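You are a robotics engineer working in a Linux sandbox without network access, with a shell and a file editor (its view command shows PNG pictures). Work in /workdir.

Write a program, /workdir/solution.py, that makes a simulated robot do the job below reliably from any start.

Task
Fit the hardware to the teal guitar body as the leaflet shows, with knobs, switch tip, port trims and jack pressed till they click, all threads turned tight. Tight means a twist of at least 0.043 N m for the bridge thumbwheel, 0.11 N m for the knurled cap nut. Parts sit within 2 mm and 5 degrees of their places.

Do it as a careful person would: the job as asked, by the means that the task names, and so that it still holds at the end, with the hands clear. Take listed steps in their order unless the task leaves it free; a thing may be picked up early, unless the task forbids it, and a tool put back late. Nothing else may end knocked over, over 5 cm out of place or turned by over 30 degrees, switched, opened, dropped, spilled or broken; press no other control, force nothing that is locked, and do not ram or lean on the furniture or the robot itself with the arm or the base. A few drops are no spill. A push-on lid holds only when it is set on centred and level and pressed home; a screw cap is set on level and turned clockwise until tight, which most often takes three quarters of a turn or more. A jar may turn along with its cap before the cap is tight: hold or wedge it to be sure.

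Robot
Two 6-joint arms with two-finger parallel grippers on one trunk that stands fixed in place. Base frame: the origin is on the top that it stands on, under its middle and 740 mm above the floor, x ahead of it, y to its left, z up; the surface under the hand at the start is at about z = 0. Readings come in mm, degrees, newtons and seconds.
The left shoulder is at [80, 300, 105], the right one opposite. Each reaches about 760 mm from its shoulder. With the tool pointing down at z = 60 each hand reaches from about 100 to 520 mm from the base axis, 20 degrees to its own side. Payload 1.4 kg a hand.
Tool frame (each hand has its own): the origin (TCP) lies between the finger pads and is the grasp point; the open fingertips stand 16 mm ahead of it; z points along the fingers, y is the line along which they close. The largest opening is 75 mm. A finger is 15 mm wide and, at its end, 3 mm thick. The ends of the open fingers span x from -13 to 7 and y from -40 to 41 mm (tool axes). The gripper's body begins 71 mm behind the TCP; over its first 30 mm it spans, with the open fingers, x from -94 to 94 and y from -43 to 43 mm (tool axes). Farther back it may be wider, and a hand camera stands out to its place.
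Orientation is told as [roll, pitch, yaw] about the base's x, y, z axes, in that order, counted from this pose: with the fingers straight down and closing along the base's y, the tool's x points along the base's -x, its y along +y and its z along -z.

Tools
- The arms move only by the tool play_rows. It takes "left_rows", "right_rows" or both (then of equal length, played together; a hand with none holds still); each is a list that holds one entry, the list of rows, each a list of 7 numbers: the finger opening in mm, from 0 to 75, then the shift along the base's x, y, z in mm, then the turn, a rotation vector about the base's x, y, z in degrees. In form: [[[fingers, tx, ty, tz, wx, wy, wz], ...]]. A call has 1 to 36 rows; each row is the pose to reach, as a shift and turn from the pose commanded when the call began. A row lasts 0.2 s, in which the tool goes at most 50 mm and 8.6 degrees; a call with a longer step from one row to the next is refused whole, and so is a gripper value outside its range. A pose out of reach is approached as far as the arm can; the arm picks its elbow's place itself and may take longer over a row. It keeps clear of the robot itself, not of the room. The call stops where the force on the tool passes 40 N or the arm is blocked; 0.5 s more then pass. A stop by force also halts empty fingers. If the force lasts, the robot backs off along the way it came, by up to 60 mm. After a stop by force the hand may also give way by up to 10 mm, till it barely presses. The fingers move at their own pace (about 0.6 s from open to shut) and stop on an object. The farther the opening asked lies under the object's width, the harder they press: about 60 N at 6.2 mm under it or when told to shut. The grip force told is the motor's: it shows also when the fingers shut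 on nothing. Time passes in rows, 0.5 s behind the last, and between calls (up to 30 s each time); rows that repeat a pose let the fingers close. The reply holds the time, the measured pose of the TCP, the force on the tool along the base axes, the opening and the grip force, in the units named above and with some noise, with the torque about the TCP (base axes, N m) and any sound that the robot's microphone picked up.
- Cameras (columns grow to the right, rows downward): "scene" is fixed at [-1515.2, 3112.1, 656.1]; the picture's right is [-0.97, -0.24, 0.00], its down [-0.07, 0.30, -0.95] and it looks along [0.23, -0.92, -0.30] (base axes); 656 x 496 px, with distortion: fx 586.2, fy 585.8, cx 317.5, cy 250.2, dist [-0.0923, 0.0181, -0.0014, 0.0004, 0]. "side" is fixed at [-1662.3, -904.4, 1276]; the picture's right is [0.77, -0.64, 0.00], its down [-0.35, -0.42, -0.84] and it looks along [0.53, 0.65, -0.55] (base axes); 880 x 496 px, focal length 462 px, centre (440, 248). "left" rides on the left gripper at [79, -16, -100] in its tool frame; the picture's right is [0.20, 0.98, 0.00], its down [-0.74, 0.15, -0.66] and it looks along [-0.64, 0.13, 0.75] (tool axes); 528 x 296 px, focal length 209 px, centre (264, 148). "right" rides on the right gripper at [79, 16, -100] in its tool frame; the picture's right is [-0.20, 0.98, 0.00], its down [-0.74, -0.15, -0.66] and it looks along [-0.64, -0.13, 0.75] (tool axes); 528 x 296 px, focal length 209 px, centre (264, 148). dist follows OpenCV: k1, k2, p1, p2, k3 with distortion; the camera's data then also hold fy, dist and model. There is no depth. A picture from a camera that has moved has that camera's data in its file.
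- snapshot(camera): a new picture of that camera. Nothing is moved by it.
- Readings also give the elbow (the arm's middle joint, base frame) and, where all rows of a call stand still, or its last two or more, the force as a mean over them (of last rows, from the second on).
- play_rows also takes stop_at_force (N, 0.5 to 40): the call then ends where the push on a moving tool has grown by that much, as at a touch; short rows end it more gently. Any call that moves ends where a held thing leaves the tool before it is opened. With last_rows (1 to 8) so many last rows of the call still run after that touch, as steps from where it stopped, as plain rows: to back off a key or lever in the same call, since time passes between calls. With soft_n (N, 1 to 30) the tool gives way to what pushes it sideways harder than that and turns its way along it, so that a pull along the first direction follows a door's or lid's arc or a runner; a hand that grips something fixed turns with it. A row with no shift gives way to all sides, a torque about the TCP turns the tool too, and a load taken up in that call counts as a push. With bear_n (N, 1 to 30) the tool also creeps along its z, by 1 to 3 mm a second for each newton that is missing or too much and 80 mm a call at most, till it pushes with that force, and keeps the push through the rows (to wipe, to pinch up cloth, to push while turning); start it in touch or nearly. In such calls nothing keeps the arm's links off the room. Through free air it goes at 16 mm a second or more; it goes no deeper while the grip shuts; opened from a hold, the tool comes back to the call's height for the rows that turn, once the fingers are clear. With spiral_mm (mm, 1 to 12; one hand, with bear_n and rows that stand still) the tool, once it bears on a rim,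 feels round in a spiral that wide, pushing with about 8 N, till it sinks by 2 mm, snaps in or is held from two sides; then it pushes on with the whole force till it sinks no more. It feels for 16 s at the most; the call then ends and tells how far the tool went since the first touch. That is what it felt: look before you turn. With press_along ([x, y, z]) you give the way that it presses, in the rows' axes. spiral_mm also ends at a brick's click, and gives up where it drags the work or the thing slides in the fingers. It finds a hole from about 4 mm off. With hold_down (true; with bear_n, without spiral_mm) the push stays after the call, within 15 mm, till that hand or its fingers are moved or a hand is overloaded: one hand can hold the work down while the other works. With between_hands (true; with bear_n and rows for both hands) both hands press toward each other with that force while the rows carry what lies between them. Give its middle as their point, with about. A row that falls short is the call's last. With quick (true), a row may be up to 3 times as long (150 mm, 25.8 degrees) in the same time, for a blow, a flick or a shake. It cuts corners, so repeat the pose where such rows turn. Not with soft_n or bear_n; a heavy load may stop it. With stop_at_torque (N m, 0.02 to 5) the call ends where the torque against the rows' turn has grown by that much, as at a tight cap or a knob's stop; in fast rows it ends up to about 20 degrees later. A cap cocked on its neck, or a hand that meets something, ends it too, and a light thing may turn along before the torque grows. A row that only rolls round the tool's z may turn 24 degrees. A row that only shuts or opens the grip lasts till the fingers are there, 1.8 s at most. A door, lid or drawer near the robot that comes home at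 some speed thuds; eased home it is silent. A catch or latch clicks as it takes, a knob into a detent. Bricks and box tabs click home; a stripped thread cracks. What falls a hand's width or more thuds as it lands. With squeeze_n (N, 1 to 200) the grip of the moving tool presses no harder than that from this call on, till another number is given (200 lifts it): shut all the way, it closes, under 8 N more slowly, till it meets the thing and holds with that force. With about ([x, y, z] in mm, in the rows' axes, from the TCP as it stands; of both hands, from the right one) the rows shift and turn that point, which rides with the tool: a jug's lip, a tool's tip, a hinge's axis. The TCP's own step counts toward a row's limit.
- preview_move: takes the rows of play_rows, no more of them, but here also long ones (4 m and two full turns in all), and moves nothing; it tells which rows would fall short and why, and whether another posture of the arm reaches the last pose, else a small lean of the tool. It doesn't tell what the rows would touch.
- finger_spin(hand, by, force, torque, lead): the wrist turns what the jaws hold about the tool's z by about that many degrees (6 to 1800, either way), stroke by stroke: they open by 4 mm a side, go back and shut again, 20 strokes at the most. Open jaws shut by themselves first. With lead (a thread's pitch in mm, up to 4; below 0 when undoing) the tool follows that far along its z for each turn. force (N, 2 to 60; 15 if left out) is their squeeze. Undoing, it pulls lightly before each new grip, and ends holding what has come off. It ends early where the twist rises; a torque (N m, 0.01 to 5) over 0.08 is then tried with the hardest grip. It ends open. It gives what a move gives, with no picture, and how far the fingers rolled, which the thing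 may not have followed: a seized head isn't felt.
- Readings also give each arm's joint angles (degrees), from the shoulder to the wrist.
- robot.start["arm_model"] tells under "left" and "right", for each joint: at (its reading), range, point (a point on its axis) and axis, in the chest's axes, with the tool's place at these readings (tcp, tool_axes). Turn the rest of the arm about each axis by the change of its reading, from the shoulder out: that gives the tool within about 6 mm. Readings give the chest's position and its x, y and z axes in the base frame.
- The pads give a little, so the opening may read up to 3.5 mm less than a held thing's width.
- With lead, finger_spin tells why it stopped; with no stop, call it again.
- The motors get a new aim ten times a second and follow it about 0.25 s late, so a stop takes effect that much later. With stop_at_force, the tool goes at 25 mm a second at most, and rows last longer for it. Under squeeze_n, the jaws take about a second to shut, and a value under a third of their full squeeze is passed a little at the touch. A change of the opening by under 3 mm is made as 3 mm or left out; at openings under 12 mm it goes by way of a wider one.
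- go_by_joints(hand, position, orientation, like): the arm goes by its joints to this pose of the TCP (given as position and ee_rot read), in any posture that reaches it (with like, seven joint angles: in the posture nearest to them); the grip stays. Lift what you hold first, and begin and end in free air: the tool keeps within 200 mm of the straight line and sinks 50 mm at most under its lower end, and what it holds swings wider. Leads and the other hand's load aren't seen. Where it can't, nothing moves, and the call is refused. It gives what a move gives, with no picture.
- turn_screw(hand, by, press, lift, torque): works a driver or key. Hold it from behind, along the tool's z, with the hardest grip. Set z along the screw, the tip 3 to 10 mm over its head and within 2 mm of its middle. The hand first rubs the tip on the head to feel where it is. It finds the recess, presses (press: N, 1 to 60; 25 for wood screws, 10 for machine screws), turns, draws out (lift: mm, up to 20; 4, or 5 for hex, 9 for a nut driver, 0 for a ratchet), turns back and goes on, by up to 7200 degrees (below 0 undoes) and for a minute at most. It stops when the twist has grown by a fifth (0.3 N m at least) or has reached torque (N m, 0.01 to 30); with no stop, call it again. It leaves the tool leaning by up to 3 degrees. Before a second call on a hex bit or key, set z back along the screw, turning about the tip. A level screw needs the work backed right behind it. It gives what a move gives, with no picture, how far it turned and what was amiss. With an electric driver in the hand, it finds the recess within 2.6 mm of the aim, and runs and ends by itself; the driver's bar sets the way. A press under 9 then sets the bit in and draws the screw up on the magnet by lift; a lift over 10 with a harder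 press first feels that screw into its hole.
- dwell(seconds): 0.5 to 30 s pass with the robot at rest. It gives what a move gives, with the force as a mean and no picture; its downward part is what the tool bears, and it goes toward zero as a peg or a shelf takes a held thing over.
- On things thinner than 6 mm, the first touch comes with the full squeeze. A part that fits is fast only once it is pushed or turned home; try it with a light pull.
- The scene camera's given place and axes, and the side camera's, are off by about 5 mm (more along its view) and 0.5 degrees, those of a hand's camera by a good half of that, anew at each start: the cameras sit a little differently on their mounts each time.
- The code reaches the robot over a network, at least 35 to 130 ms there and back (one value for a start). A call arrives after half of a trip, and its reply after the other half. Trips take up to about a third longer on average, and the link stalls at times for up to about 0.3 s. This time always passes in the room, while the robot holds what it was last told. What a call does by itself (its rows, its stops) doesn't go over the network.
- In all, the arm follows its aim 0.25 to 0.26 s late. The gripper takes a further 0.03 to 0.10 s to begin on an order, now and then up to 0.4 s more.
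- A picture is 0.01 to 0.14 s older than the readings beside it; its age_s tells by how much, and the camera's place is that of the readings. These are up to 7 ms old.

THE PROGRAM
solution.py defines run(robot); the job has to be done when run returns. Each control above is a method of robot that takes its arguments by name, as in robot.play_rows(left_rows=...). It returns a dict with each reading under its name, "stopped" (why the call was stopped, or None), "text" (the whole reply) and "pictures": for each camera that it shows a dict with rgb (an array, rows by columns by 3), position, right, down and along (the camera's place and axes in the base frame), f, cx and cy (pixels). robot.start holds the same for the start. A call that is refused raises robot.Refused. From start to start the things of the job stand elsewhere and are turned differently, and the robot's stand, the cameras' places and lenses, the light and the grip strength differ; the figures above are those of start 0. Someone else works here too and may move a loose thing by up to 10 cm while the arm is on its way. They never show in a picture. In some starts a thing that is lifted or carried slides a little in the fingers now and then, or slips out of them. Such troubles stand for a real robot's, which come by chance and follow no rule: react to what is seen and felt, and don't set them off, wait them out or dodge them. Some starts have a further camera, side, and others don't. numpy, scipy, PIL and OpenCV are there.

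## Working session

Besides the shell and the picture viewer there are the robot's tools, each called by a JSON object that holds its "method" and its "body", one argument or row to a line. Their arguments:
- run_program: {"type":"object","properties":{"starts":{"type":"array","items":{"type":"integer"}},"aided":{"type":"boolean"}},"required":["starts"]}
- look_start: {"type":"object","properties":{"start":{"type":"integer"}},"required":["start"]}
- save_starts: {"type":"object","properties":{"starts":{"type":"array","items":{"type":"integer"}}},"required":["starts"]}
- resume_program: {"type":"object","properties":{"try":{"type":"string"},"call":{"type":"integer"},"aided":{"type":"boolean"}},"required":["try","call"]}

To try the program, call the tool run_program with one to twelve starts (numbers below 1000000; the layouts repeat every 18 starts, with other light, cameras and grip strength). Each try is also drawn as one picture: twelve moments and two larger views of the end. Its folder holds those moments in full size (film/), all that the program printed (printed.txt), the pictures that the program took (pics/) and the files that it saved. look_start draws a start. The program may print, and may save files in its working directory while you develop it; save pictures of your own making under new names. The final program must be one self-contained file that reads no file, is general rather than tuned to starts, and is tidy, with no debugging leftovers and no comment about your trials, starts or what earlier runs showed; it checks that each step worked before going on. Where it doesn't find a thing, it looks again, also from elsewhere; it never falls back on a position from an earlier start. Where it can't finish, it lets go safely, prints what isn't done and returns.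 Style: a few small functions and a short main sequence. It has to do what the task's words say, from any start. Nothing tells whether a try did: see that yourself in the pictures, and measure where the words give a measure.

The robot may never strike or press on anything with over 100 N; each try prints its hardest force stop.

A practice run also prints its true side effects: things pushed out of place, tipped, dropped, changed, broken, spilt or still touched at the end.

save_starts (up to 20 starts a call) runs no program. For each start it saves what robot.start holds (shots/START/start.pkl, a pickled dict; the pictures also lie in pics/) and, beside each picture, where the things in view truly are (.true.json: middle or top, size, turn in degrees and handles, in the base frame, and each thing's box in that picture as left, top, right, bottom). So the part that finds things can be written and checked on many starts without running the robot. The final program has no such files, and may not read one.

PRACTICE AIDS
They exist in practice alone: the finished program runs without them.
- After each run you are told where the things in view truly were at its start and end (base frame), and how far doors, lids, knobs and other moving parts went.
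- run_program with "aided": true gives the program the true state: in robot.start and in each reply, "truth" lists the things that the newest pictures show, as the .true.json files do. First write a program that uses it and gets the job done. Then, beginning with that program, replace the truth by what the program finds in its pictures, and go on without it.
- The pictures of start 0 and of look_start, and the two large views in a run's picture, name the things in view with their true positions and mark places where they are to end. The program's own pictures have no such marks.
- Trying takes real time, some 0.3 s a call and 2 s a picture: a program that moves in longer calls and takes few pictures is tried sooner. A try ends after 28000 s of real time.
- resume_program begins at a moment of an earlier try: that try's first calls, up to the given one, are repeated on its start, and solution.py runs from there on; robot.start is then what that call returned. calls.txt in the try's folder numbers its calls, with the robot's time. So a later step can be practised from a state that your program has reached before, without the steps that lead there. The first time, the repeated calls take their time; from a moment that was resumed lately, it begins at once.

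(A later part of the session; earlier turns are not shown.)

```bash
cd /workdir; sed -n 1,270p src/p8b_skills.py
```

```text
# ------------------------------------------------------------------------------------ looking closely

def see_load(arm, view):
    """Learns from a picture how the part sits in the fingers; once that was felt, only a clear slip counts."""
    model, frame = [(arm.load.kind.shape, arm.part)], arm.tool @ flat(z=10)
    firm = (0.01,) * 6 if arm.load.felt else (1.5, 0.4, 0.15, 0.3, 0.3, 0.5)
    match = fit(view, model, frame, firm, (3, 2, 1.5, 1.5))
    note('load', arm.load.felt, match.support, match.count, twist(inv(frame) @ match.move @ frame))  # dev
    slides = 0.3, [flat(z=-drop) for drop in (0, 4)]
    swings = 6, [frame @ pose(turn=(0, angle, 0)) @ inv(frame) for angle in (0, 8, -8)]
    for swing, starts in (slides, swings) if arm.load.kind.radius > 12 else (slides,):
        slip = max((fit(view, model, frame, (3, 0.4, 3, swing / 8, swing, swing / 8), (6, 4, 3, 2, 1.5), start)
                    for start in starts), key=lambda slip: slip.support)
        shown = norm(np.subtract(*[view.project(carry(found.move @ arm.part, arm.load.kind.points)) for found in (slip, match)]))
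        if slip.support > max(1.15 * match.support + 0.04, 0.4) and shown.mean() > 1.2:
            note('SLIP', match.support, slip.support, twist(inv(frame) @ slip.move @ frame))  # dev
            match, arm.load.felt = slip, False
    if match.support > 0.3:
        arm.load.hold = inv(arm.tool) @ match.move @ arm.part


def locate(cell, view, thing):
    """Finds how a mounted part lies in the play of its seat."""
    over = [other for other in cell.scene.group(thing.place) if other.kind is not BODY and other.pose[2, 3] > thing.pose[2, 3] + 1]
    match = fit(view.behind(model_of(over)), model_of([thing]), thing.pose, (0.7, 0.7, 0.01, 0.01, 0.01, 0.7), (3, 2, 1.5, 1.5))
    note('locate', thing.kind.name, match.support, match.count, step_to(thing.pose, match.move @ thing.pose))  # dev
    if match.support > 0.35 and match.count > 40:
        thing.offset = inv(thing.place.pose) @ match.move @ thing.pose


def focus(cell, arm, thing, point):
    """Looks closely at a thing; from then on the arm's poses near a point count from what the picture shows."""
    for again in (False, True):
        view = cell.look(arm)[0] if again else arm.view()
        own = cell.scene.without(view, thing.place)
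        if arm.load:
            see_load(arm, view)
            own = own.behind([(arm.load.kind.shape, arm.part)])
        spread = (1.5, 1.5, 1, 0.2, 0.2, 0.3) if thing.rest is None else (3, 3, 0.4, 0.12, 0.12, 1)
        match = fit(own, model_of(cell.scene.group(thing.place)), flat(*point), spread, (5, 3, 2, 1.5))
        note('focus', match.support, match.count, step_to(flat(*point), match.move @ flat(*point)))  # dev
        if match.support > 0.35:
            arm.correction = inv(match.move) @ arm.correction
            own.camera = view.camera = arm.camera
            dump(cell, arm, view)  # dev
            return own
    raise Trouble(f'the {thing.kind.name} is not where it was')


# ------------------------------------------------------------------------------------ handling

SQUEEZE = 60


def approach(cell, arm, thing, stance, gap):
    """Brings the empty hand to just above a thing; stance is the tool's pose on it, in the thing's frame."""
    def above(height):
        return arm.gauge.frames(arm.above(arm.gauge.joints_for(thing.pose @ stance), height))[-1, 0]

    arm.opening, planned = gap, thing.pose
    top = carry(planned, thing.kind.points)[:, 2].max() + 5 - carry(planned @ stance, finger_points(0))[:, 2].min()
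    cell.travel(arm, arm.gauge.joints_for(above(top + 38))[0])
    _, seen = cell.look(arm)
    if thing.rest and not (thing.place in seen and thing in cell.scene.things):
        cell.scene.remove(cell.scene.group(thing.place))
        raise Trouble(f'the {thing.kind.name} is gone')
    if norm(step_to(planned, thing.pose)[:3]) > 14:
        raise Trouble(f'the {thing.kind.name} was moved')
    if thing.rest and min(arm.clearances(cell.terrain(arm), arm.gauge.joints_for(thing.pose @ stance), gap - 4)[:2]) < -2.5:
        raise Trouble(f'something is in the way of the {thing.kind.name}')
    arm.check(arm.reach(above(top)))
    focus(cell, arm, thing, thing.pose[:3, 3])
    arm.settle(above(top), 1.3)


def grasp(arm, kind, width):
    arm.grip(0, squeeze_n=SQUEEZE)
    note('gripped', arm.gap, width, arm.force)  # dev
    if not width - 4 < arm.gap < width + 1.5:
        raise Trouble(f'the fingers did not close well on the {kind.name}')


def pick(cell, plan):
    arm, thing, stance, load = plan.arm, plan.thing, plan.stance, plan.load
    approach(cell, arm, thing, stance, plan.gap)
    arm.check(arm.reach(thing.pose @ stance, 5))
    arm.settle(thing.pose @ stance, 1, 2)
    note('at grasp', step_to(arm.tool, thing.pose @ stance))  # dev
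    hold = inv(arm.tool) @ thing.pose @ stance @ load.hold
    hold[1, 3] = load.hold[1, 3]
    cell.scene.remove([thing])
    grasp(arm, thing.kind, load.width)
    cell.scene.take(thing)
    arm.load = Load(load.rest, hold, load.width)
    arm.lift(45)


def release(arm):
    load, arm.load = arm.load, None
    arm.grip(opened(load.width, 9), squeeze_n=200)


def put_down(cell, arm, target):
    rest = arm.load.rest
    cell.travel(arm, arm.above(arm.gauge.joints_for(target @ inv(arm.load.hold)), 40))
    see_load(arm, cell.look(arm)[0])
    arm.check(arm.reach(flat(z=4) @ target @ inv(arm.load.hold)))
    arm.rise(arm.push(12) - 1)
    level = arm.part @ inv(rest.pose)
    note('put down', level[:3, 3], tilt_of(level), arm.force)  # dev
    release(arm)
    cell.scene.things += things_at(rest, flat(*level[:2, 3], 0, yaw_of(level)))
    arm.lift(50)


def free_hand(cell, arm):
    """After a mishap: puts aside what the hand still holds, and takes it up and away."""
    if arm.load and arm.gap < arm.load.width - 4:
        arm.load = None
    elif not arm.load and arm.opening == 0 and arm.gap > 3:
        arm.grip(opened(arm.gap, 9), squeeze_n=200)
    for _ in range(3):
        with suppress(Trouble):
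            if arm not in cell.parked and min(arm.clearances(cell.terrain(arm), arm.joints, arm.gap)[:2]) < 25:
                arm.lift(35)
            if arm.load:
                put_down(cell, arm, plan_aside(cell, arm))
            return
    if arm.load:
        release(arm)


def recover(cell, trouble, seats=()):
    """Frees the hands after a mishap, and looks for a part that has slipped out; it may lie in one of these seats."""
    print(f'Mishap: {trouble}.')
    for arm in cell.arms:
        load, where = arm.load, arm.tool
        free_hand(cell, arm)
        if load and cell.scene.lacking(load.kind):
            cell.scene.fallen[load.kind] = seats
            cell.look_around(where, 130, lambda: not cell.scene.lacking(load.kind))


def shove(cell, thing):
    """Pushes a part that the fingers cannot get around into the open."""
    arm, tool, shift = plan_shove(cell, thing)
    stance = inv(thing.pose) @ tool
    approach(cell, arm, thing, stance, 0)
    arm.check(arm.reach(thing.pose @ stance, 5))
    cell.scene.remove([thing])
    for share in (1, 0.9):
        arm.check(arm.reach(pose(share * shift) @ thing.pose @ stance, 5))
    arm.lift(50)
    cell.look_around(pose(shift) @ thing.pose, 80, lambda: not cell.scene.lacking(thing.kind))


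def sweep_out(cell, arm, thing, target):
    """Slides the held ring in beside a thing, sweeps that along with it and puts the ring aside."""
    def tool_at(along, inward):
        return pose(thing.pose[:3, 3] + along * push + inward * run_up) @ offset @ inv(arm.load.hold)

    offset, signs = pose(-thing.pose[:3, 3]) @ target, np.sign(carry(inv(target), thing.pose[:3, 3]))
    push, run_up = SWEEP * signs[0] * target[:3, 0], RUN_UP * signs[1] * target[:3, 1]
    cell.travel(arm, arm.above(arm.gauge.joints_for(tool_at(0, 0)), 30))
    cell.look(arm)
    for height in (10, 0):
        focus(cell, arm, thing, thing.pose[:3, 3])
        arm.check(arm.reach(flat(z=height) @ tool_at(0, 0)))
    note('SWEEP', step_to(tool_at(0, 0), arm.tool), push)  # dev
    cell.scene.remove([thing])
    cell.scene.things += things_at(thing.rest, pose(0.95 * push) @ thing.pose)
    for along, inward in ((0, 1), (1, 1), (0.93, 0)):
        arm.check(arm.reach(tool_at(along, inward), 6))
    arm.lift(45)
    cell.look(arm)
    put_down(cell, arm, plan_aside(cell, arm))


def gather(cell):
    """Sweeps out the small parts that lie where no hand can go, while there still is a loose ring to do that with."""
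    for _ in range(6):
        stranded = [thing for kind in (KNOB, SMALL_TRIM) for thing in cell.scene.loose(kind) if cost_to_take(cell, thing) >= NO_WAY]
        if not stranded:
            return
        try:
            cell.search(RING, cell.body.pose)
            plan = plan_sweep(cell, stranded[0])
            note('PLAN', 'pickup ring', plan.arm.name, plan.cost, plan.direct, 180 - tilt_of(plan.target @ inv(plan.load.hold)), plan.thing.pose[:2, 3], plan.target[:3, 3])  # dev
            pick(cell, plan)
            if plan.direct:
                sweep_out(cell, plan.arm, stranded[0], plan.target)
            else:
                put_down(cell, plan.arm, plan.target)
        except Trouble as trouble:
            recover(cell, trouble)
            cell.look_around(stranded[0].pose, 130)


def inspect(cell, arm, thing):
    """Looks at a mounted part from where the hand is; tells whether it shows, and is down in its seat."""
    view = focus(cell, arm, cell.body, thing.pose[:3, 3])
    match = fit(view, model_of([thing]), thing.pose, (0.5, 0.5, 4, 4, 4, 0.7), (7, 5, 3, 2, 1.5))
    high = np.max(carry(match.move @ thing.pose, thing.kind.points)[:, 2] - carry(thing.pose, thing.kind.points)[:, 2])
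    note('INSPECT', thing.kind.name, match.support, match.count, high, step_to(thing.pose, match.move @ thing.pose))  # dev
    if high < 2.5:
        locate(cell, view, thing)
    return match.support > 0.3 and high < 3.5


def tap(cell, thing, most):
    """Presses on a mounted part with the shut fingers; gives the arm."""
    top = thing.pose @ flat(z=thing.kind.height)
    arm, tool = plan_tap(cell, top)
    stance = inv(thing.pose) @ flat(z=8) @ tool
    note('TAP', thing.kind.name, arm.name, 180 - tilt_of(tool))  # dev
    approach(cell, arm, thing, stance, 0)
    arm.settle(flat(z=3) @ thing.pose @ stance, 0.8, 2)
    arm.rise(arm.push(16) - 1)
    arm.press(top[:3, 3], most)
    arm.lift(30)
    return arm


# ------------------------------------------------------------------------------------ fitting

@dataclass(eq=False)
class Seat:
    """Where a part goes on its host, and by which sort of fitting.

    In mm above that, it meets the host at entry, is surely in below inside, and is let go at release.
    """
    kind: Kind
    host: 'Seat'
    offset: np.ndarray
    entry: float
    inside: float
    fitting: type
    release: float = 0


class Fitting:
    """The work on a part that only has to rest in its seat; offset is the seat as that part has to be turned."""

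    def __init__(self, cell, arm, seat, host, offset):
        self.cell, self.arm, self.seat, self.host, self.offset = cell, arm, seat, host, offset
        self.rim, self.lag, self.tries, self.thing = seat.entry, 0, iter(range(18)), None
        self.clicks = cell.clicks

    @property
    def goal(self):
        return self.host.pose @ self.offset

    @property
    def height(self):
        return self.arm.part[2, 3] - self.goal[2, 3]

    @property
    def to_go(self):
        """The height of the part above its seat, counted from where the rim was felt."""
        return self.height - self.rim + self.seat.entry

    @property
    def clicked(self):
        return self.cell.clicks > self.clicks

    def tool_at(self, shift):
        return pose(shift) @ self.goal @ inv(self.arm.load.hold)
```

```bash
cd /workdir; sed -n 271,510p src/p8b_skills.py; cat dev/x6.py dev/x1.py
```

```text
    def focus(self):
        view = focus(self.cell, self.arm, self.host, self.goal[:3, 3])
        if self.host.kind is not BODY:
            locate(self.cell, view, self.host)

    def arrive(self):
        arm = self.arm
        self.cell.travel(arm, arm.above(arm.gauge.joints_for(self.tool_at((0, 0, self.seat.entry))), 30))
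        self.cell.look(arm)
        self.focus()

    def lower(self, aside, start, floor):
        """Lines the part up at a height, by pictures, and lowers it lightly till it is held up."""
        for _ in range(2):
            self.arm.settle(self.tool_at((*aside, start)), 0.6, 2)
            self.focus()
            miss = step_to(self.arm.tool, self.tool_at((*aside, start)))
            note('line', miss)  # dev
            if norm(miss * (1, 1, 0.2, 0.5, 0.5, 0.7)) < 0.45:
                break
        else:
            self.arm.settle(self.tool_at((*aside, start)), 0.45, 1)
        self.lag = self.arm.push(self.height - floor)
        self.focus()

    def ease(self, height):
        """Takes the command back to this height above where the part is."""
        self.arm.rise(self.lag + height)
        self.lag = max(-height, 0)

    def feel_rim(self):
        """Rests the part beside its seat: the rim's height shows how far from the camera the part is."""
        arm, kind = self.arm, self.seat.kind
        across = (arm.tool[:2, 1] if kind.turns == ROUND else self.goal[:2, 0])
        self.lower(across / norm(across) * min(4.3, 0.62 * kind.points[:, 0].max()), self.seat.entry + 6, self.seat.entry - 6)
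        error, ray = self.height - self.seat.entry, arm.part[:3, 3] - arm.camera[:3, 3]
        ray /= norm(ray)
        note('PROBE', kind.name, error, ray, step_to(self.goal, arm.part), arm.force)  # dev
        if abs(error) < 5:
            arm.load.hold = inv(arm.tool) @ pose(-error * ray * ray[2] / (ray[2] ** 2 + 0.035)) @ arm.part
            self.rim = self.height
        arm.load.felt = True
        self.ease(self.seat.entry + 3 - self.height)

    def wiggle(self, size):
        """Rocks a part that hangs halfway in, under a light push, so that it slides off what holds it up."""
        self.ease(-1.8)
        before, phase = self.height, np.linspace(0, 2 * np.pi, 31)[1:]
        sway = size * np.c_[np.sin(5 * phase), np.sin(2 * phase), np.zeros(30)] @ self.goal[:3, :3].T
        self.arm.check(self.arm.play(np.c_[sway, np.zeros((30, 2)), 0.3 * size * np.sin(3 * phase)]))
        self.lag = self.arm.push(self.height - self.seat.release + 3, self.lag + self.height - before)
        self.focus()
        note('WIGGLE', size, before, self.height, step_to(self.goal, self.arm.part))  # dev

    def next_aim(self, misses):
        """Where the seat most likely is after the aims and tool poses that missed it, less how the hand strays."""
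        spots = raised_to(grid(*[np.linspace(-3, 3, 25)] * 2), 0)
        chances, stray = (1 + norm(spots / (0.6, 0.9, 1)) ** 2) ** -2.5, np.zeros(2)
        spots = carry(flat(yaw=yaw_of(self.arm.camera)), spots)[:, :2]
        for aim, tool in misses:
            landed = step_to(self.goal, self.goal @ tool @ self.arm.load.hold)[:2]
            chances *= 1 - 0.8 * np.exp(-(norm(spots - landed) / 0.7) ** 2)
            stray += (landed - aim).clip(-2, 2) / (len(misses) + 1)
        return spots[cv2.GaussianBlur(chances.reshape(25, 25), (0, 0), 1.6).argmax()] - stray

    def insert(self):
        """Feels the part into its seat: where it is held up, it is lifted and tried a little beside."""
        arm, seat, misses = self.arm, self.seat, []
        for count in self.tries:
            if count:
                self.ease(self.rim + 3 - self.height)
            if count % 6 == 0 or not arm.load.felt:
                misses *= arm.load.felt
                self.feel_rim()
            aim = self.next_aim(misses)
            self.lower(aim, self.rim + 3, seat.release - 3)
            misses.append((aim, inv(self.goal) @ arm.tool))
            note('TRY', seat.kind.name, count, aim, step_to(self.goal, arm.part), self.rim, arm.force)  # dev
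            for size in (3, 5):
                if seat.inside <= self.to_go < seat.entry - 3 and not self.clicked:
                    self.wiggle(size)
            if self.to_go < seat.inside or self.clicked:
                return
        raise Trouble(f'the {seat.kind.name} did not go in')

    def set_in(self):
        self.insert()
        self.ease(-1)

    def mount(self):
        """Notes the part as a thing on the body."""
        kind = self.seat.kind
        self.thing = Thing(kind, self.host.place, inv(self.host.place.pose) @ self.goal, None, seated(kind, self.goal))
        self.cell.scene.things.append(self.thing)
        self.cell.fitted[self.seat] = self.thing

    def let_go(self):
        release(self.arm)
        self.mount()
        self.arm.lift(32)

    def adopt(self):
        """Mounts a part that has fallen into the seat."""
        for thing in self.cell.scene.loose(self.seat.kind):
            miss = step_to(self.goal, thing.pose)
            if norm(miss[:2]) < 3 and abs(miss[2]) < self.seat.inside + 2 and norm(miss[3:5]) < 6:
                self.cell.scene.remove([thing])
                return self.mount()

    def secure(self):
        """Makes sure of the part once it is let go; tells whether that is confirmed."""
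        if inspect(self.cell, self.arm, self.thing):
            return True
        self.cell.look_at(self.arm, near(self.thing.pose, 50))
        if not inspect(self.cell, self.arm, self.thing):
            self.arm = tap(self.cell, self.thing, 10)
        return inspect(self.cell, self.arm, self.thing)


class PushFit(Fitting):
    """A part that clicks home: it is pressed in the grip where the fingers have room for that, else with their tips."""

    def set_in(self):
        super().set_in()
        while not (self.seat.release or self.clicked):
            self.arm.press(self.arm.part[:3, 3], 22)
            self.lag = 0
            self.focus()
            note('PRESSED', self.to_go, self.clicked)  # dev
            if self.clicked or self.to_go < 3.5:
                break
            super().set_in()

    def secure(self):
        for most in (27, 32):
            inspect(self.cell, self.arm, self.thing)
            if self.clicked:
                return True
            self.arm = tap(self.cell, self.thing, most)
        return inspect(self.cell, self.arm, self.thing) or self.clicked


class Thread(Fitting):
    """A nut: so many turns take it down its thread of 1 mm pitch, and it is ended with this twist."""
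    NUTS = {NUT: (6.2, 0.155), WHEEL: (3, 0.1)}
    turned = 0

    def set_in(self):
        """Sets the nut on and gives it a first turn, as far as the arm has room."""
        self.insert()
        self.ease(-2)
        arm, axis = self.arm, flat(*self.goal[:3, 3])
        tools = np.array([axis @ flat(yaw=-angle) @ inv(axis) @ arm.tool for angle in range(0, 121, STRIDE)])
        joints = arm.gauge.joints_for(inv(arm.correction) @ tools)
        fingers, palm, _ = arm.clearances(self.cell.terrain(arm), joints, arm.load.width + 9, loaded=False)
        count = np.argmin(np.r_[(arm.gauge.room(joints) > 4) & (fingers > -1.5) & (palm > 5), False])
        if count > 2:
            arm.check(arm.pass_through(tools[1:count]))
            self.turned = (count - 1) * STRIDE / 360

    def secure(self):
        """Turns the nut down, stroke by stroke, till it resists twice in a row."""
        cell, thing, (turns, torque) = self.cell, self.thing, self.NUTS[self.seat.kind]
        arm, tools = plan_stroke(cell, thing)
        note('RANGE', arm.name, self.turned * 360, len(tools) * STRIDE, 180 - tilt_of(tools[0]))  # dev
        tools, width, reached, tight = inv(thing.pose) @ tools, thing.kind.grips[0].width, 0, 0
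        approach(cell, arm, thing, flat(z=turns) @ tools[0], opened(width, 9))
        for _ in range(int(2 * turns * 360 / STRIDE / len(tools)) + 4):
            stroke = flat(z=max(turns - self.turned, 0)) @ thing.pose @ tools
            if reached > 1:
                arm.check(arm.pass_through(flat(z=3) @ stroke[reached - 1::-1]))
            arm.settle(stroke[0], 0.9, 3)
            grasp(arm, thing.kind, width)
            free = arm.moment[2]
            stopped = arm.pass_through(stroke[1:], stop_at_torque=torque)['stopped']
            reached = np.argmin(norm(twist(inv(stroke) @ arm.tool)))
            self.turned += reached * STRIDE / 360
            tight = (tight + 1) * (self.turned > 0.7 * turns and bool(stopped or arm.moment[2] - free > torque))
            note('STROKE', self.turned * 360, free, arm.moment[2], arm.gap, arm.force, stopped, tight)  # dev
            arm.grip(opened(width, 9))
            if tight == 2:
                break
        arm.lift(32)
        inspect(cell, arm, thing)
        return tight == 2


def fetch(cell, seat, host, lost):
    """Plans the next move of a part for a seat; where none is known, it is sought, first where it was lost."""
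    cell.search(seat.kind, lost)
    goals, loose = turned(flat(z=seat.release) @ host.pose @ seat.offset, seat.kind.turns), cell.scene.loose(seat.kind)
    plan = min((plan_move(cell, [thing for thing in loose if thing.rest is rest], goals, seat.entry - seat.release + 16)
                for rest in dict.fromkeys(thing.rest for thing in loose)), key=lambda plan: plan.cost)
    note('PLAN', seat.kind.name, plan.arm.name, plan.cost, plan.direct, 180 - tilt_of(plan.thing.pose @ plan.stance), 180 - tilt_of(plan.target @ inv(plan.load.hold)), plan.thing.pose[:3, 3], plan.gap)  # dev
    return plan


def bring(cell, seat):
    """Brings a part to its seat, trying again after a mishap; gives the fitting."""
    host, lost = cell.fitted.get(seat.host, cell.body), cell.body.pose
    for _ in range(14):
        plan = fetch(cell, seat, host, lost)
        offset = flat(z=-seat.release) @ inv(host.pose) @ plan.target if plan.direct else seat.offset
        fitting, aslant = seat.fitting(cell, plan.arm, seat, host, offset), tilt_of(plan.thing.pose @ inv(plan.thing.rest.pose)) > 1
        try:
            if plan.cost >= NO_WAY:
                cell.look_around(plan.thing.pose, 130)
                if plan.thing in cell.scene.things and cost_to_take(cell, plan.thing) >= NO_WAY:
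                    shove(cell, plan.thing)
                continue
            pick(cell, plan)
            if plan.direct and not aslant:
                fitting.arrive()
                fitting.set_in()
                fitting.let_go()
            else:
                put_down(cell, plan.arm, plan_aside(cell, plan.arm) if plan.direct else plan.target)
        except Trouble as trouble:
            lost = plan.arm.tool
            recover(cell, trouble, [fitting.goal])
            fitting.adopt()
        if seat in cell.fitted:
            return fitting
    raise Trouble(f'the {seat.kind.name} could not be fitted')


def fit_part(cell, seat):
    """Fits a part; tells whether it is confirmed to be fast."""
    fitting = bring(cell, seat)
    for _ in range(3):
        try:
            return fitting.secure()
        except Trouble as trouble:
            recover(cell, trouble)
    return False
import random as _rnd
_LARGE = [BLACK, SILVER, RING, TAILPIECE, BRIDGE, PANEL, JACK, LARGE_TRIM, SMALL_TRIM]
_DONE, _R = set(), _rnd.Random()
_arrive = Fitting.arrive


def _truth(tag, kind, where):
    names = {'black pickup': 'black pickup', 'silver pickup': 'silver pickup', 'bridge': 'gold bridge'}
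    for n, k, r in _LOG[::-1][:30]:
        ts = [t for t in r.get('truth') or [] if names.get(kind.name, kind.name) in t['name'] and 'centre' in t and norm(np.subtract(t['centre'][:2], where[:2])) < 120]
        if ts: return note('TRUTH', tag, kind.name, [(t['centre'], t.get('tilt'), t.get('yaw')) for t in ts])


def _inject(self):
    if self.seat in _DONE or self.seat.kind not in _LARGE: return _arrive(self)
    _DONE.add(self.seat)
    arm, cell = self.arm, self.cell
    if _R.random() < 0.35:
        _arrive(self)
        arm.reach(self.tool_at((_R.uniform(-2.5, 2.5), _R.uniform(-2.5, 2.5), self.seat.entry + _R.uniform(3, 22))))
        steps, mode = [np.zeros(6)] * 3, 'seat'
    else:
        for other in cell.arms:
            if other is not arm: cell.park(other)
        cell.parked.discard(arm); arm.correction = np.eye(4)
        path = arm.path_to(cell.terrain(arm), arm.above(arm.gauge.joints_for(self.tool_at((0, 0, self.seat.entry))), 30))
        xy = carry(inv(cell.body.pose), (arm.gauge.frames(path)[-1] @ arm.load.hold)[:, :3, 3])[:, :2]
        inside = within(hull_of(OUTLINE), xy, 25)
        s = np.r_[0, np.cumsum(norm(np.diff(xy, axis=0)))]
        at = _R.uniform(s[inside.argmax()], s[-1] - 10)
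        k = max(int(np.searchsorted(s, at - 15)), 3)
        arm.follow(path[:k + 1])
        steps, mode = arm.steps_by(path[np.searchsorted(s, s[k] + np.array([8, 20, 32])).clip(0, 79)]), 'way'
        steps = [st * min(1, 7 * (i + 1) / max(norm(st[3:]), 1e-6), 30 * (i + 1) / max(norm(st[:3]), 1e-6)) for i, st in enumerate(steps)]
    note('DROP', self.seat.kind.name, mode, carry(inv(cell.body.pose), arm.part[:3, 3]), arm.part[:3, 3])
    _STATE['drop'] = self.seat.kind, arm.part[:3, 3]
    arm.opening = opened(arm.load.width, 7)
    arm.play(steps, squeeze_n=200)
    arm.play([(0, 0, 12, 0, 0, 0), (0, 0, 25, 0, 0, 0)])
    arm.grip(0)
    raise Trouble('injected slip')


Fitting.arrive = _inject
_recover = recover


def recover(cell, trouble, seats=()):
    _recover(cell, trouble, seats)
    if 'injected' in str(trouble):
        kind, where = _STATE['drop']
        _truth('after', kind, where)
        note('FOUND', [(t.pose @ (0, 0, kind.height / 2, 1), tilt_of(t.pose)) for t in cell.scene.loose(kind)])


def trial(robot):
    cell = Cell(robot)
    cell.survey()
    checkpoint(cell, 'survey')
    resumed(cell)


def resumed(cell):
    cell.scene.__dict__.setdefault('fallen', {})
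    _R.seed(round(float(cell.body.pose[1, 3]), 3))
    for k, seat in enumerate(SEATS):
        if seat in cell.fitted or seat.host and seat.host not in cell.fitted or seat.kind not in _LARGE: continue
        try:
            if not fit_part(cell, seat): print('unconfirmed', seat.kind.name)
        except Trouble as t:
            print('FAILED', t)
            for arm in cell.arms:
                if arm.load:
                    arm.lift(40); cell.park(arm); release(arm)
        checkpoint(cell, seat.kind.name)
    arm = cell.arms[0]
    for _ in range(2): cell.look_at(arm, near(cell.body.pose, 130))
    for arm in cell.arms: cell.park(arm)
def trial(robot):
    cell = Cell(robot)
    cell.survey()
    checkpoint(cell, 'survey')
    resumed(cell)


def resumed(cell):
    if not cell.fitted: gather(cell)
    for k, seat in enumerate(SEATS):
        if seat in cell.fitted or seat.host and seat.host not in cell.fitted: continue
        try:
            if not fit_part(cell, seat): print('unconfirmed', seat.kind.name)
        except Trouble as t:
            print('FAILED', t)
            for arm in cell.arms:
                if arm.load:
                    arm.lift(40); cell.park(arm); release(arm)
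        checkpoint(cell, seat.kind.name)
    arm = cell.arms[0]
    for _ in range(2): cell.look_at(arm, near(cell.body.pose, 130))
    for arm in cell.arms: cell.park(arm)
```

```bash
cd /workdir; cat dev/env.py dev/wrap.py; cat dev/t69.py dev/t70.py dev/drops.py; cat dev/ed.py; ls; ls runs 2>/dev/null | tail -20
```

```text
"""offline environment: execs the sources with the dev wrapper"""
import sys,glob,pickle,os,time
sys.path.insert(0,'/workdir/dev')
for _f in sorted(glob.glob('/workdir/src/p*.py')): exec(compile(open(_f).read(),_f,'exec'))
RESUME_FILE,RESUME_CALL=None,0
exec(compile(open('/workdir/dev/wrap.py').read(),'/workdir/dev/wrap.py','exec'))
from util import mont
import builtins
np.set_printoptions(precision=2,suppress=True,linewidth=220)
KINDS={k.name:k for k in list(globals().values()) if isinstance(k,Kind)}
TXT=_TXT
def rundir(run): return sorted(glob.glob(f'/workdir/runs/{run}*' if '_' not in run else f'/workdir/runs/{run}'))[0]
class Run:
    def __init__(s,run):
        s.dir=rundir(run); s.base,s.log,s.dumps=pickle.load(open(s.dir+'/log.pkl','rb'))
    def reply(s,call): return s.log[call-s.base][2]
    def picture(s,call,cam=None):
        r=s.reply(call); cam=cam or list(r['pictures'])[0]; p=dict(r['pictures'][cam])
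        if not hasattr(s,'files'):
            fs=sorted(glob.glob(f'{s.dir}/pics/*_left.png')+glob.glob(f'{s.dir}/pics/*_right.png'),key=lambda f:int(os.path.basename(f).split('_')[0]))
            s.files=dict(zip([i+s.base for i,l in enumerate(s.log) if l[0]=='snapshot'][::-1],fs[::-1]))
        f=[s.files.get(call,f'{s.dir}/pics/000_{cam}.png')]
        p['rgb']=np.ascontiguousarray(cv2.imread(f[0])[:,:,::-1]); return p
    def dump(s,call): return [d for d in s.dumps if d['call']==call][-1]
    def view(s,d):
        v=View(s.picture(d['call']),d['camera']).behind([(hand_shape(d['gap']),d['tool'])],2); v.balance(np.array([4.75,0,0])); return v
    def model(s,d):
        m=[(KINDS[n].shape if lv is None else sunk(KINDS[n].shape,lv),T) for n,T,_,lv in sorted(d['things'],key=lambda t:t[0]=='guitar body' or -t[1][2,3]-KINDS[t[0]].height)]
        return ([(KINDS[d['load'][0]].shape,d['tool']@d['load'][1])] if d['load'] else [])+m
    def cell(s,call=None):
        f=sorted(glob.glob(s.dir+'/ck*.pkl'))[-1] if call is None else f'{s.dir}/ck{call:04d}.pkl'
        return restore(f,None)
class Fake:
    """ideal kinematic robot; pictures from a given run's start"""
    class Refused(Exception): pass
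    def __init__(s,start): s.start=start; s.r=dict(start)
    def play_rows(s,**k):
        for h in SHOULDERS:
            if h+'_rows' in k:
                T0=read_pose(s.r,h); last=T0; assert len(k[h+'_rows'][0])<=36
                for row in k[h+'_rows'][0]:
                    T=stepped(T0,np.array(row[1:])); d=step_to(last,T); last=T
                    assert norm(d[:3])<50 and norm(d[3:])<8.6,d
                s.r=dict(s.r); s.r[h+'_position']=T[:3,3]; s.r[h+'_ee_rot']=Rotation.from_matrix((T@inv(DOWN))[:3,:3]).as_euler('xyz',degrees=True); s.r[h+'_finger_gap']=row[0]
        s.r['stopped']=None; return s.r
    def snapshot(s,camera): return s.start
class Replay:
    class Refused(Exception): pass
    def __init__(s,R,at=None):
        s.R=R; s.i=R.base if at is None else at
        s.start=dict(R.reply(s.i)); s.start['pictures']={c:R.picture(s.i,c) for c in s.start['pictures'] if c in SHOULDERS}
        _STATE['base']=s.i; _LOG[:]=[None]
    def __getattr__(s,name):
        def call(**k):
            s.i+=1; _LOG.append(None)
            if s.i-s.R.base>=len(s.R.log): raise EOFError
            n,kk,r=s.R.log[s.i-s.R.base]; assert n==name,(s.i,n,name)
            r=dict(r); r['pictures']={c:s.R.picture(s.i,c) for c in r['pictures']}; return r
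        return call
def overlay(view,model,centre=None,half=40,size=300,scale=1,gamma=1):
    im=(255*(np.clip(view.rgb,0,255)/255)**gamma).astype(np.uint8)
    if centre is None: x0,y0,x1,y1=0,0,im.shape[1],im.shape[0]
    else:
        c=view.project(np.array(centre,float)); hp=max(int(half*view.f/max(view.depth(centre),30)),6); scale=size/(2*hp)
        x0,y0=int(c[0])-hp,int(c[1])-hp;x1,y1=x0+2*hp,y0+2*hp
    M=np.array([[scale,0,-(x0-0.5)*scale-0.5],[0,scale,-(y0-0.5)*scale-0.5]])
    out=cv2.warpAffine(im,M,(int(round((x1-x0)*scale)),int(round((y1-y0)*scale))),flags=cv2.INTER_CUBIC)
    if model:
        P,px,N,t=view.edges(model,spacing=max(5/scale,0.8))
        for (u,v),tt in zip(px,t): cv2.circle(out,(int((u-x0)*scale*8-4),int((v-y0)*scale*8-4)),5,[(255,0,255),(255,0,0),(0,255,0),(0,128,255),(255,255,0),(0,255,255)][tt],-1,cv2.LINE_AA,3)
    return out
SHORT={'open black pickup':'black pickup','covered silver pickup':'silver pickup','pickup ring':'pickup ring','gold bridge':'bridge','silver tailpiece':'tailpiece','control panel':'control panel','black knob':'knob','bridge thumbwheel':'thumbwheel','knurled cap nut':'cap nut','amber switch tip':'switch tip','jack socket':'jack','large port trim':'large port trim','small port trim':'small port trim','teal guitar body':'guitar body','peg board':'peg board'}
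def truth_of(R,upto=10**9):
    out=[]
    for i,(n,k,r) in enumerate(R.log[:upto]):
        for t in r.get('truth') or []:
            if t['name'] in SHORT and 'centre' in t and not any(u['k']==SHORT[t['name']] and norm(np.subtract(u['centre'],t['centre']))<6 for u in out): out.append(dict(t,k=SHORT[t['name']]))
    return out
def reprocess(R,upto=10**9,each=None):
    rp=Replay(R); cell=Cell(rp); TXT.clear()
    for i,(n,k,r) in enumerate(R.log[:upto]):
        if n=='play_rows':
            for a in cell.arms:
                if a.name+'_rows' in k:
                    T0=a.reading
                    for row in k[a.name+'_rows'][0][:-2]: a.went_by(solve_joints(inv(a.gauge.shoulder)@stepped(T0,np.array(row[1:]))))
                    a.take(r)
        if n=='snapshot':
            a=[a for a in cell.arms if a.name==k['camera']][0]; rp.i=i-1; _LOG[:]=[None]*i
            v,seen=cell.look(a)
            if each: each(i,cell,a,v)
    return cell
def compare(cell,truth):
    P=[];Q=[];out=[]
    def mid(t): return carry(t.pose,(8,-10.5,0) if t.kind is BODY else (0,0,t.kind.height/2))[:2]
    for t in cell.scene.things:
        c=[u for u in truth if u['k']==t.kind.name and norm(mid(t)-u['centre'][:2])<45]
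        if c: u=min(c,key=lambda u:norm(mid(t)-u['centre'][:2])); P.append(mid(t));Q.append(u['centre'][:2]);out.append(u)
        else: print('   FALSE',t.kind.name,mid(t))
    print('   missing',[(u['k'],u['centre'][:2]) for u in truth if not any(u is o for o in out)])
    P,Q=np.array(P),np.array(Q); A=cv2.estimateAffinePartial2D(P,Q,method=cv2.LMEDS)[0]; s=np.hypot(A[0,0],A[0,1]); e=norm(P@A[:,:2].T+A[:,2]-Q)
    print('   found',len(P),'of',len(truth),'shift',(Q-P).mean(0),'scale %.4f yaw %.2f'%(s,np.degrees(np.arctan2(A[1,0],A[0,0]))),'err med %.1f max %.1f'%(np.median(e),e.max()),out[e.argmax()]['k'])
__all__=[k for k in globals() if not k.startswith("__")]
def replay_from(run,ck,hook=None):
    """restores a checkpoint and replays the logged replies through resumed()-like code"""
    R=Run(run); rp=Replay(R,ck); cell=restore(f'{R.dir}/ck{ck:04d}.pkl',rp); _STATE['base']=ck; _LOG[:]=[None]
    return R,rp,cell
__all__=[k for k in globals() if not k.startswith("__")]


# ======== development wrapper
import pickle as _pk, time as _time, os as _os, traceback as _tb, zlib as _zl
_LOG, _TXT, _DUMPS, _T0 = [], [], [], _time.time()
_STATE = dict(base=0, resume=RESUME_FILE)


def _fmt(v):
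    if isinstance(v, np.ndarray): return '[' + ' '.join(_fmt(x) for x in v) + ']'
    if isinstance(v, (float, np.floating)): return '%.2f' % v if abs(v) < 10 else '%.1f' % v
    if isinstance(v, (tuple, list)): return '(' + ' '.join(_fmt(x) for x in v) + ')'
    return str(v)


def note(*a):
    _TXT.append('%d %s' % (_STATE['base'] + len(_LOG) - 1, ' '.join(map(_fmt, a))))


def dump(cell, arm, view, **more):
    things = [(t.kind.name, t.pose, t.rest is not None, None if t.shape is None else min(p.points[:, 2].min() for p in t.shape)) for t in cell.scene.things]
    _DUMPS.append(dict(call=_STATE['base'] + len(_LOG) - 1, arm=arm.name, camera=view.camera, tool=arm.tool, gap=arm.gap, things=things, joints=arm.joints,
                       load=arm.load and (arm.load.kind.name, arm.load.hold), **more))


class _Pick(_pk.Pickler):
    def persistent_id(self, o):
        if isinstance(o, _Robot) or o is _STATE.get('robot'): return ('robot',)
        if isinstance(o, Kind): return ('kind', o.name)
        if isinstance(o, Seat): return ('seat', SEATS.index(o))
        if isinstance(o, Rest): return ('rest', RESTS.index(o))
        if isinstance(o, type) and o.__name__ in _OWN: return ('class', o.__name__)
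        if isinstance(o, dict) and o is _STATE.get('outlooks'): return ('outlooks',)


class _Unpick(_pk.Unpickler):
    def persistent_load(self, p):
        if p[0] == 'robot': return _STATE['robot']
        if p[0] == 'kind': return next(k for k in globals().values() if isinstance(k, Kind) and k.name == p[1])
        if p[0] == 'seat': return SEATS[p[1]]
        if p[0] == 'rest': return RESTS[p[1]]
        if p[0] == 'class': return globals()[p[1]]


_OWN = [k for k, v in list(globals().items()) if isinstance(v, type) and v.__module__ == Trouble.__module__]


def checkpoint(cell, name=''):
    n = _STATE['base'] + len(_LOG) - 1
    _STATE['outlooks'] = cell.outlooks
    note('CHECKPOINT', name, 'real %.0f' % (_time.time() - _T0), 'cpu %.0f' % _time.process_time())
    with open('ck%04d.pkl' % n, 'wb') as f: _Pick(f).dump(cell)


def restore(path, robot):
    _STATE['robot'] = robot
    import io
    cell = _Unpick(io.BytesIO(path) if isinstance(path, bytes) else open(path, 'rb')).load()
    if robot is not None:
        robot.start = dict(robot.start, pictures={n: dict(rgb=np.zeros((296, 528, 3), np.uint8), f=209, cx=264, cy=148) for n in SHOULDERS})
        cell.outlooks = {a: outlooks(a) for a in cell.arms}
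    return cell


class _Robot:
    def __init__(self, robot):
        self._robot, self.start, self.Refused = robot, robot.start, robot.Refused
        self._keep('start', {}, robot.start)

    def _keep(self, name, k, r):
        r = dict(r); r['pictures'] = {c: {a: b for a, b in p.items() if a != 'rgb'} for c, p in r.get('pictures', {}).items()}
        _LOG.append((name, k, r))
        extra = [l for l in r.get('text', '').split('\n') if name != 'start' and name != 'snapshot' and not l.startswith(('time', 'left_', 'right_', 'chest', 'head pan')) and 'joints allow' not in l]
        if extra: note('TEXT', name, ' | '.join(extra)[:400])

    def __getattr__(self, name):
        def call(**k):
            r = getattr(self._robot, name)(**k)
            self._keep(name, k, r)
            return r
        return call


_run = run


def run(robot):
    import builtins
    def _print(*a):
        note('PRINT', *a); 'Mishap' in str(a) or builtins.print(*a)
    globals()['print'] = _print
    try:
        robot = _STATE['robot'] = _Robot(robot)
        if _STATE['resume']:
            _STATE['base'] = RESUME_CALL
            resumed(restore(_STATE['resume'], robot))
        else:
            (globals().get('trial') or _run)(robot)
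    except BaseException:
        builtins.print(_tb.format_exc()[-700:]); note(_tb.format_exc())
    finally:
        note('END real %.0f cpu %.0f' % (_time.time() - _T0, _time.process_time()))
        _pk.dump((_STATE['base'], _LOG, _DUMPS), open('log.pkl', 'wb'))
        open('log.txt', 'w').write('\n'.join(_TXT) + '\n')
import sys; sys.path.insert(0,'/workdir/dev')
from env import *
CASES=[(73,386,(397,118,6)),(76,230,(360,344,44)),(75,418,(338,-147,44)),(77,434,(351,352,47)),(74,114,(426,-312,12)),(78,96,(383,87,19)),(80,202,(334,-558,19)),(73,518,(464,125,17)),(77,701,(424,417,17)),(73,743,(388,247,17)),(78,1464,(535,463,8)),(77,1000,(377,399,21)),(80,351,(353,-264,44)),(78,399,(395,583,7)),(74,393,(253,57,45)),(75,494,(347,-152,44))]
ims=[]
for s,c,p in CASES:
    R=Run('027_start%d'%s); p=np.array(p,float); got=[]
    sh=R.dump([d['call'] for d in R.dumps if d['call']<=c+10][-1]); b=[t for t in sh['things'] if t[0]=='guitar body'][0][1]
    p[:2]+=b[:2,3]-(352,round((b[1,3]-10.5)/100)*100+11.5)
    for d in R.dumps:
        if c+4<d['call']<c+40 and not d['load']:
            v=View(R.picture(d['call']),d['camera']).behind([(hand_shape(d['gap']),d['tool'])],2)
            if v.shows(v.project(p+grid([-25,25],[-25,25],[0]))).all(): got.append((norm(p-d['camera'][:3,3]),d['call'],v))
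    got=sorted(got,key=lambda g:g[0])[:2]
    for k in range(2):
        im=overlay(got[k][2],None,p,60,200) if k<len(got) else np.zeros((200,200,3),np.uint8)
        im=cv2.resize(im,(200,200)); cv2.putText(im,'%d:%d'%(s,got[k][1] if k<len(got) else 0),(2,12),0,0.4,(255,255,0)); ims.append(im)
cv2.imwrite('/workdir/tmp/v.png',np.vstack([np.hstack(ims[k:k+8]) for k in range(0,len(ims),8)])[:,:,::-1])
import sys; sys.path.insert(0,'/workdir/dev')
from env import *
import re
def relief(view,T,kind):
    pixels = view.project(carry(T, grid(np.linspace(-0.68, 0.68, 60) * kind.radius, [-2.5, 0, 2.5], [11])[:, [1, 0, 2]])).reshape(60, 3, 2)
    profile = np.where(view.shows(pixels).all(1), sample(view.colour, pixels)[..., 0].mean(1), np.nan)
    b=abs(profile[4:] - 2 * profile[2:-2] + profile[:-4])
    return np.nanmax(np.r_[b,0]), np.isnan(b).mean()
res={}
for dd in sorted(glob.glob('/workdir/runs/026_*')+glob.glob('/workdir/runs/027_*')+glob.glob('/workdir/runs/020_*')+['/workdir/runs/018_start31']):
    try: R=Run(os.path.basename(dd))
    except Exception as e: continue
    L=open(dd+'/log.txt').read().split('\n')
    for i,l in enumerate(L):
        m=re.match(r'(\d+) PLAN (tailpiece|bridge) ',l)
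        if not m: continue
        c=int(m[1]); kind=KINDS[m[2]]; out=[]; tilt=None
        for d in [d for d in R.dumps if c<d['call']<c+12 and not d['load']][:2]:
            ts=[t for t in d['things'] if t[0]==m[2] and t[2]]
            if not ts or norm(ts[0][1][:3,3]-d['tool'][:3,3])>120: continue
            tr=[t['tilt'] for t in R.reply(d['call']).get('truth') or [] if SHORT.get(t['name'])==m[2] and 'tilt' in t]
            tilt=tr[0] if tr else tilt
            out.append('%.2f/%.1f'%relief(R.view(d),ts[0][1],kind))
        if len(out)==2: res.setdefault((m[2],tilt),[]).append(' '.join(out))
for k,v in res.items(): print(k,sorted(v,key=lambda s:s.split()[1]))
import sys; sys.path.insert(0,'/workdir/dev')
from env import *
import re,collections
for dd in sorted(d for p in sys.argv[1:] for d in glob.glob(f'/workdir/runs/{p}_*')):
    R=Run(os.path.basename(dd)); L=open(dd+'/log.txt').read().split('\n')
    for i,l in enumerate(L):
        m=re.match(r'(\d+) DROP (.*) (seat|way) \[(.*?)\] \[(.*?)\]',l)
        if not m: continue
        c=int(m[1]); name=m[2]; w=np.array(m[5].split(),float); rel=np.array(m[4].split(),float)
        j=next(k for k in range(i,len(L)) if 'CHECKPOINT' in L[k] or 'END' in L[k]); end=int(L[j].split()[0])
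        before=[t['centre'] for r in R.log[:c-R.base] for t in r[2].get('truth') or [] if SHORT.get(t['name'])==name and 'centre' in t]
        tr=None
        for r in R.log[c+4-R.base:end-R.base]:
            ts=[t for t in r[2].get('truth') or [] if SHORT.get(t['name'])==name and 'centre' in t and norm(np.subtract(t['centre'][:2],w[:2]))<170 and not any(norm(np.subtract(t['centre'],b))<3 for b in before)]
            if ts: tr=ts[0]; break
        f=next((x for x in L[i:j] if ' FOUND' in x),'')
        fs=[(np.array(a.split(),float)[:3],float(b)) for a,b in re.findall(r'\(\[(.*?)\] (.*?)\)',f)]
        fs=[x for x in fs if norm(x[0][:2]-w[:2])<170]
        mis=collections.Counter(re.sub(r'the |'+name+' ?','',x.split('PRINT ')[1].replace('Mishap: ',''))[:22] for x in L[i:j] if 'PRINT' in x and 'injected' not in x)
        print(dd[-2:],c,name[:9],m[3],'z%.0f'%rel[2],'T',tr and ([int(v) for v in tr['centre']],tr['tilt']),'F',[(x[0].round().astype(int).tolist(),round(x[1])) for x in fs],end-c,dict(mis) or '')
def sub(path, old, new, count=1):
    path='/workdir/src/'+path if not path.startswith('/') else path
    s=open(path).read(); assert s.count(old)>=1,(path,old); open(path,'w').write(s.replace(old,new,count))
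def between(path, a, b, new):
    path='/workdir/src/'+path
    s=open(path).read(); i=s.index(a); j=s.index(b,i) if b else len(s); open(path,'w').write(s[:i]+new+s[j:])
build.py
dev
pics
runs
shots
solution.py
src
src_v2
src_v3
src_v4
src_v5
src_v6
start0
tmp
026_start55
026_start56
026_start57
026_start58
026_start59
026_start60
026_start61
026_start62
026_start63
026_start64
026_start65
026_start90
027_start73
027_start74
027_start75
027_start76
027_start77
027_start78
027_start79
027_start80
```

```bash
cd /workdir; time python3 dev/t69.py; python3 dev/drops.py 027 | cut -c1-200
```

```text
73 102 black pic way z36 T ([360, -140, 50], 0) F [([355, -141, 50], 0)] 63 
73 173 silver pi way z48 T ([399, -281, 34], 53) F [] 129 {'FAILED no was found': 1}
73 316 pickup ri way z63 T ([465, -316, 4], 0) F [([460, -317, 4], 0)] 58 
73 386 tailpiece way z44 T ([397, 118, 6], 180) F [([393, 120, 6], 0)] 49 
73 447 bridge way z69 T ([292, 41, 44], 0) F [] 58 {'is gone.': 1}
73 518 control p way z53 T ([464, 125, 17], 71) F [] 111 {'FAILED no was found': 1}
73 642 jack seat z12 T ([208, -17, 46], 74) F [([203, -19, 48], 80)] 89 
73 743 large por way z78 T ([388, 247, 17], 73) F [] 136 {'FAILED no was found': 1}
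73 1104 small por way z58 T ([416, -66, 52], 73) F [([416, -63, 45], 38)] 97 {'is gone.': 1}
74 100 black pic seat z10 T ([351, 12, 45], 9) F [([357, 14, 40], 1)] 6 
74 114 silver pi way z55 T ([426, -312, 12], 180) F [] 105 {'FAILED no was found': 1}
74 227 pickup ri way z74 T ([420, -119, 42], 0) F [([426, -118, 42], 0)] 46 
74 286 tailpiece seat z25 T ([350, 112, 63], 0) F [([352, 113, 59], 6)] 99 {'FAILED could not be fi': 1}
74 393 bridge way z217 T ([253, 57, 45], 90) F [([272, 60, 44], 14)] 31 {'something is in way of': 13, 'FAILED could not be fi': 1}
74 553 jack seat z9 T ([215, 75, 32], 0) F [([219, 76, 33], 1)] 31 
74 593 large por way z58 T ([482, 87, 46], 0) F [([485, 90, 45], 0)] 63 
74 668 small por seat z18 T ([469, 77, 41], 16) F [([472, 81, 43], 15)] 1083 {'left hand is held up.': 1, 'did not go in.': 4, 'FAILED could not be fi': 1}
74 1759 small por way z56 T ([451, 156, 46], 0) F [([471, 81, 43], 15), ([454, 159, 45], 0)] 69 
75 92 black pic seat z21 T ([352, -287, 44], 16) F [([360, -287, 41], 2)] 29 
75 129 silver pi way z57 T ([383, -424, 50], 0) F [([392, -426, 49], 0)] 172 
75 310 pickup ri way z57 T ([338, -400, 49], 19) F [([346, -402, 50], 17)] 31 {'something is in way of': 13, 'FAILED could not be fi': 1}
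75 377 pickup ri seat z19 T ([338, -404, 49], 18) F [([345, -405, 50], 17)] 21 {'FAILED could not be fi': 1}
75 418 tailpiece way z44 T ([338, -147, 44], 0) F [([347, -150, 44], 0)] 46 
75 494 bridge way z68 T ([347, -152, 44], 0) F [] 61 
75 563 control p way z57 T ([326, -140, 62], 12) F [] 155 {'is out of reach.': 13, 'FAILED could not be fi': 1}
75 733 jack seat z16 T None F [] 138 {'is gone.': 1, 'FAILED could not be fi': 1}
75 904 large por seat z14 T None F [([468, -263, 41], 23)] 104 {'FAILED could not be fi': 1}
75 1020 small por seat z18 T None F [([468, -234, 47], 16)] 48 {'is gone.': 1}
75 1080 small por way z36 T None F [] 128 {'FAILED no was found': 1}
76 90 black pic way z40 T ([228, 50, 12], 0) F [([224, 49, 12], 0)] 43 
76 141 silver pi way z57 T ([362, 40, 44], 18) F [([366, 44, 41], 4)] 31 {'something is in way of': 13, 'FAILED could not be fi': 1}
76 207 pickup ri seat z27 T ([352, 212, 42], 0) F [([348, 210, 43], 0)] 6 
76 230 tailpiece way z45 T ([360, 344, 44], 180) F [([359, 342, 44], 0)] 46 
76 284 bridge way z57 T ([351, 361, 44], 0) F [([348, 360, 44], 0)] 50 
76 344 control p way z63 T ([344, 387, 54], 74) F [] 114 {'FAILED no was found': 1}
76 489 jack way z81 T ([251, 31, 10], 80) F [([244, 32, 10], 80)] 87 
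76 586 large por way z155 T ([512, 307, 46], 0) F [] 69 
76 663 small por way z57 T ([479, 317, 46], 0) F [([476, 314, 46], 0)] 69 
76 740 small por way z40 T ([471, 282, 49], 0) F [] 70 
77 103 black pic way z43 T ([302, 85, 50], 0) F [([290, 88, 49], 0)] 47 
77 183 silver pi seat z8 T ([351, 128, 45], 9) F [([341, 131, 44], 6)] 98 {'FAILED could not be fi': 1}
77 296 pickup ri seat z26 T ([356, 212, 49], 9) F [([340, 214, 50], 4)] 108 {'FAILED could not be fi': 1}
77 434 tailpiece seat z40 T ([351, 352, 47], 90) F [] 198 {'is gone.': 3, 'FAILED no was found': 1}
77 641 bridge way z159 T ([448, 345, 44], 139) F [([440, 349, 42], 30)] 50 {'something is in way of': 12, 'FAILED could not be fi': 1}
77 701 control p way z52 T ([424, 417, 17], 71) F [] 147 {'FAILED no was found': 1}
77 880 jack way z62 T ([325, 179, 48], 81) F [] 112 {'a move was refused: ro': 1, 'is gone.': 1, 'FAILED no was found': 1}
77 1000 large por way z55 T ([377, 399, 21], 116) F [] 129 {'FAILED no was found': 1}
77 1141 small por seat z14 T ([467, 277, 42], 27) F [] 120 {'FAILED could not be fi': 1}
77 1274 small por seat z21 T ([444, 194, 42], 26) F [([435, 195, 32], 1)] 54 {'left arm was stopped: ': 1}
78 80 black pic seat z12 T ([353, 312, 40], 0) F [([340, 308, 41], 0)] 8 
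78 96 silver pi way z97 T ([383, 87, 19], 90) F [] 116 {'FAILED no was found': 1}
78 227 pickup ri seat z19 T ([352, 312, 42], 0) F [([340, 308, 44], 1)] 6 
78 246 tailpiece seat z29 T ([352, 415, 59], 30) F [] 143 {'is gone.': 1, 'FAILED no was found': 1}
78 399 bridge way z49 T ([395, 583, 7], 90) F [([390, 581, 6], 0)] 556 {'is gone.': 1, 'is not where it was.': 7, 'did not go in.': 1, 'unconfirmed ': 1}
78 1109 jack way z64 T ([421, 162, 48], 80) F [([482, 251, 48], 80)] 140 {'is gone.': 1, 'is out of reach.': 10, 'FAILED could not be fi': 1}
78 1262 large por seat z23 T ([459, 338, 41], 22) F [([447, 332, 43], 22)] 191 {'FAILED could not be fi': 1}
78 1464 small por way z59 T ([535, 463, 8], 180) F [] 203 {'guitar body is not whe': 4}
79 81 black pic way z41 T ([423, 226, 50], 0) F [([416, 221, 50], 0)] 45 
79 155 silver pi way z28 T ([354, 170, 50], 0) F [([348, 167, 49], 0)] 43 
79 231 pickup ri seat z32 T ([351, 320, 49], 18) F [([344, 316, 51], 18)] 103 {'FAILED could not be fi': 1}
79 370 pickup ri way z55 T ([389, 131, 25], 28) F [] 82 
79 479 tailpiece way z86 T ([352, 299, 57], 0) F [] 116 {'FAILED no was found': 1}
79 608 bridge seat z37 T ([350, 354, 64], 21) F [([346, 352, 45], 1)] 78 {'unconfirmed ': 1}
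79 695 control p way z56 T ([265, 385, 55], 71) F [] 231 {'FAILED could not be fi': 1}
79 956 jack way z74 T ([254, 331, 28], 7) F [] 191 {'is gone.': 12, 'FAILED could not be fi': 1}
79 1156 large por way z54 T ([466, 381, 51], 65) F [] 125 {'FAILED no was found': 1}
79 1295 small por seat z13 T ([464, 384, 61], 0) F [] 153 {'left hand is held up.': 1, 'guitar body is not whe': 1, 'FAILED could not be fi': 1}
79 1460 small por seat z11 T ([446, 295, 42], 27) F [] 59 {'guitar body is not whe': 1}
80 111 black pic seat z15 T ([355, -291, 50], 0) F [([364, -290, 49], 0)] 83 {'FAILED could not be fi': 1}
80 202 silver pi way z51 T ([334, -558, 19], 90) F [([352, -567, 11], 0)] 74 {'is not where it was.': 13, 'FAILED could not be fi': 1}
80 310 tailpiece seat z36 T ([352, -188, 47], 0) F [([361, -187, 47], 0)] 6 
80 351 bridge seat z30 T ([353, -264, 44], 180) F [([365, -263, 44], 0)] 165 {'fingers did not close ': 1}
80 524 control p way z50 T ([287, -229, 56], 0) F [([295, -229, 56], 0)] 144 {'guitar body is not whe': 1, 'FAILED could not be fi': 1}
80 697 jack way z44 T ([125, -138, 10], 80) F [([134, -138, 10], 80)] 89 
80 799 large por seat z18 T ([460, -262, 41], 20) F [([469, -261, 42], 20)] 107 {'FAILED could not be fi': 1}
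80 917 small por way z58 T ([391, -150, 46], 0) F [([401, -149, 45], 0)] 160 {'is not where it was.': 1}
80 1086 small por way z72 T ([502, -182, 46], 0) F [([512, -181, 46], 0)] 77 
real	0m5.938s
user	0m5.661s
sys	0m0.296s
```

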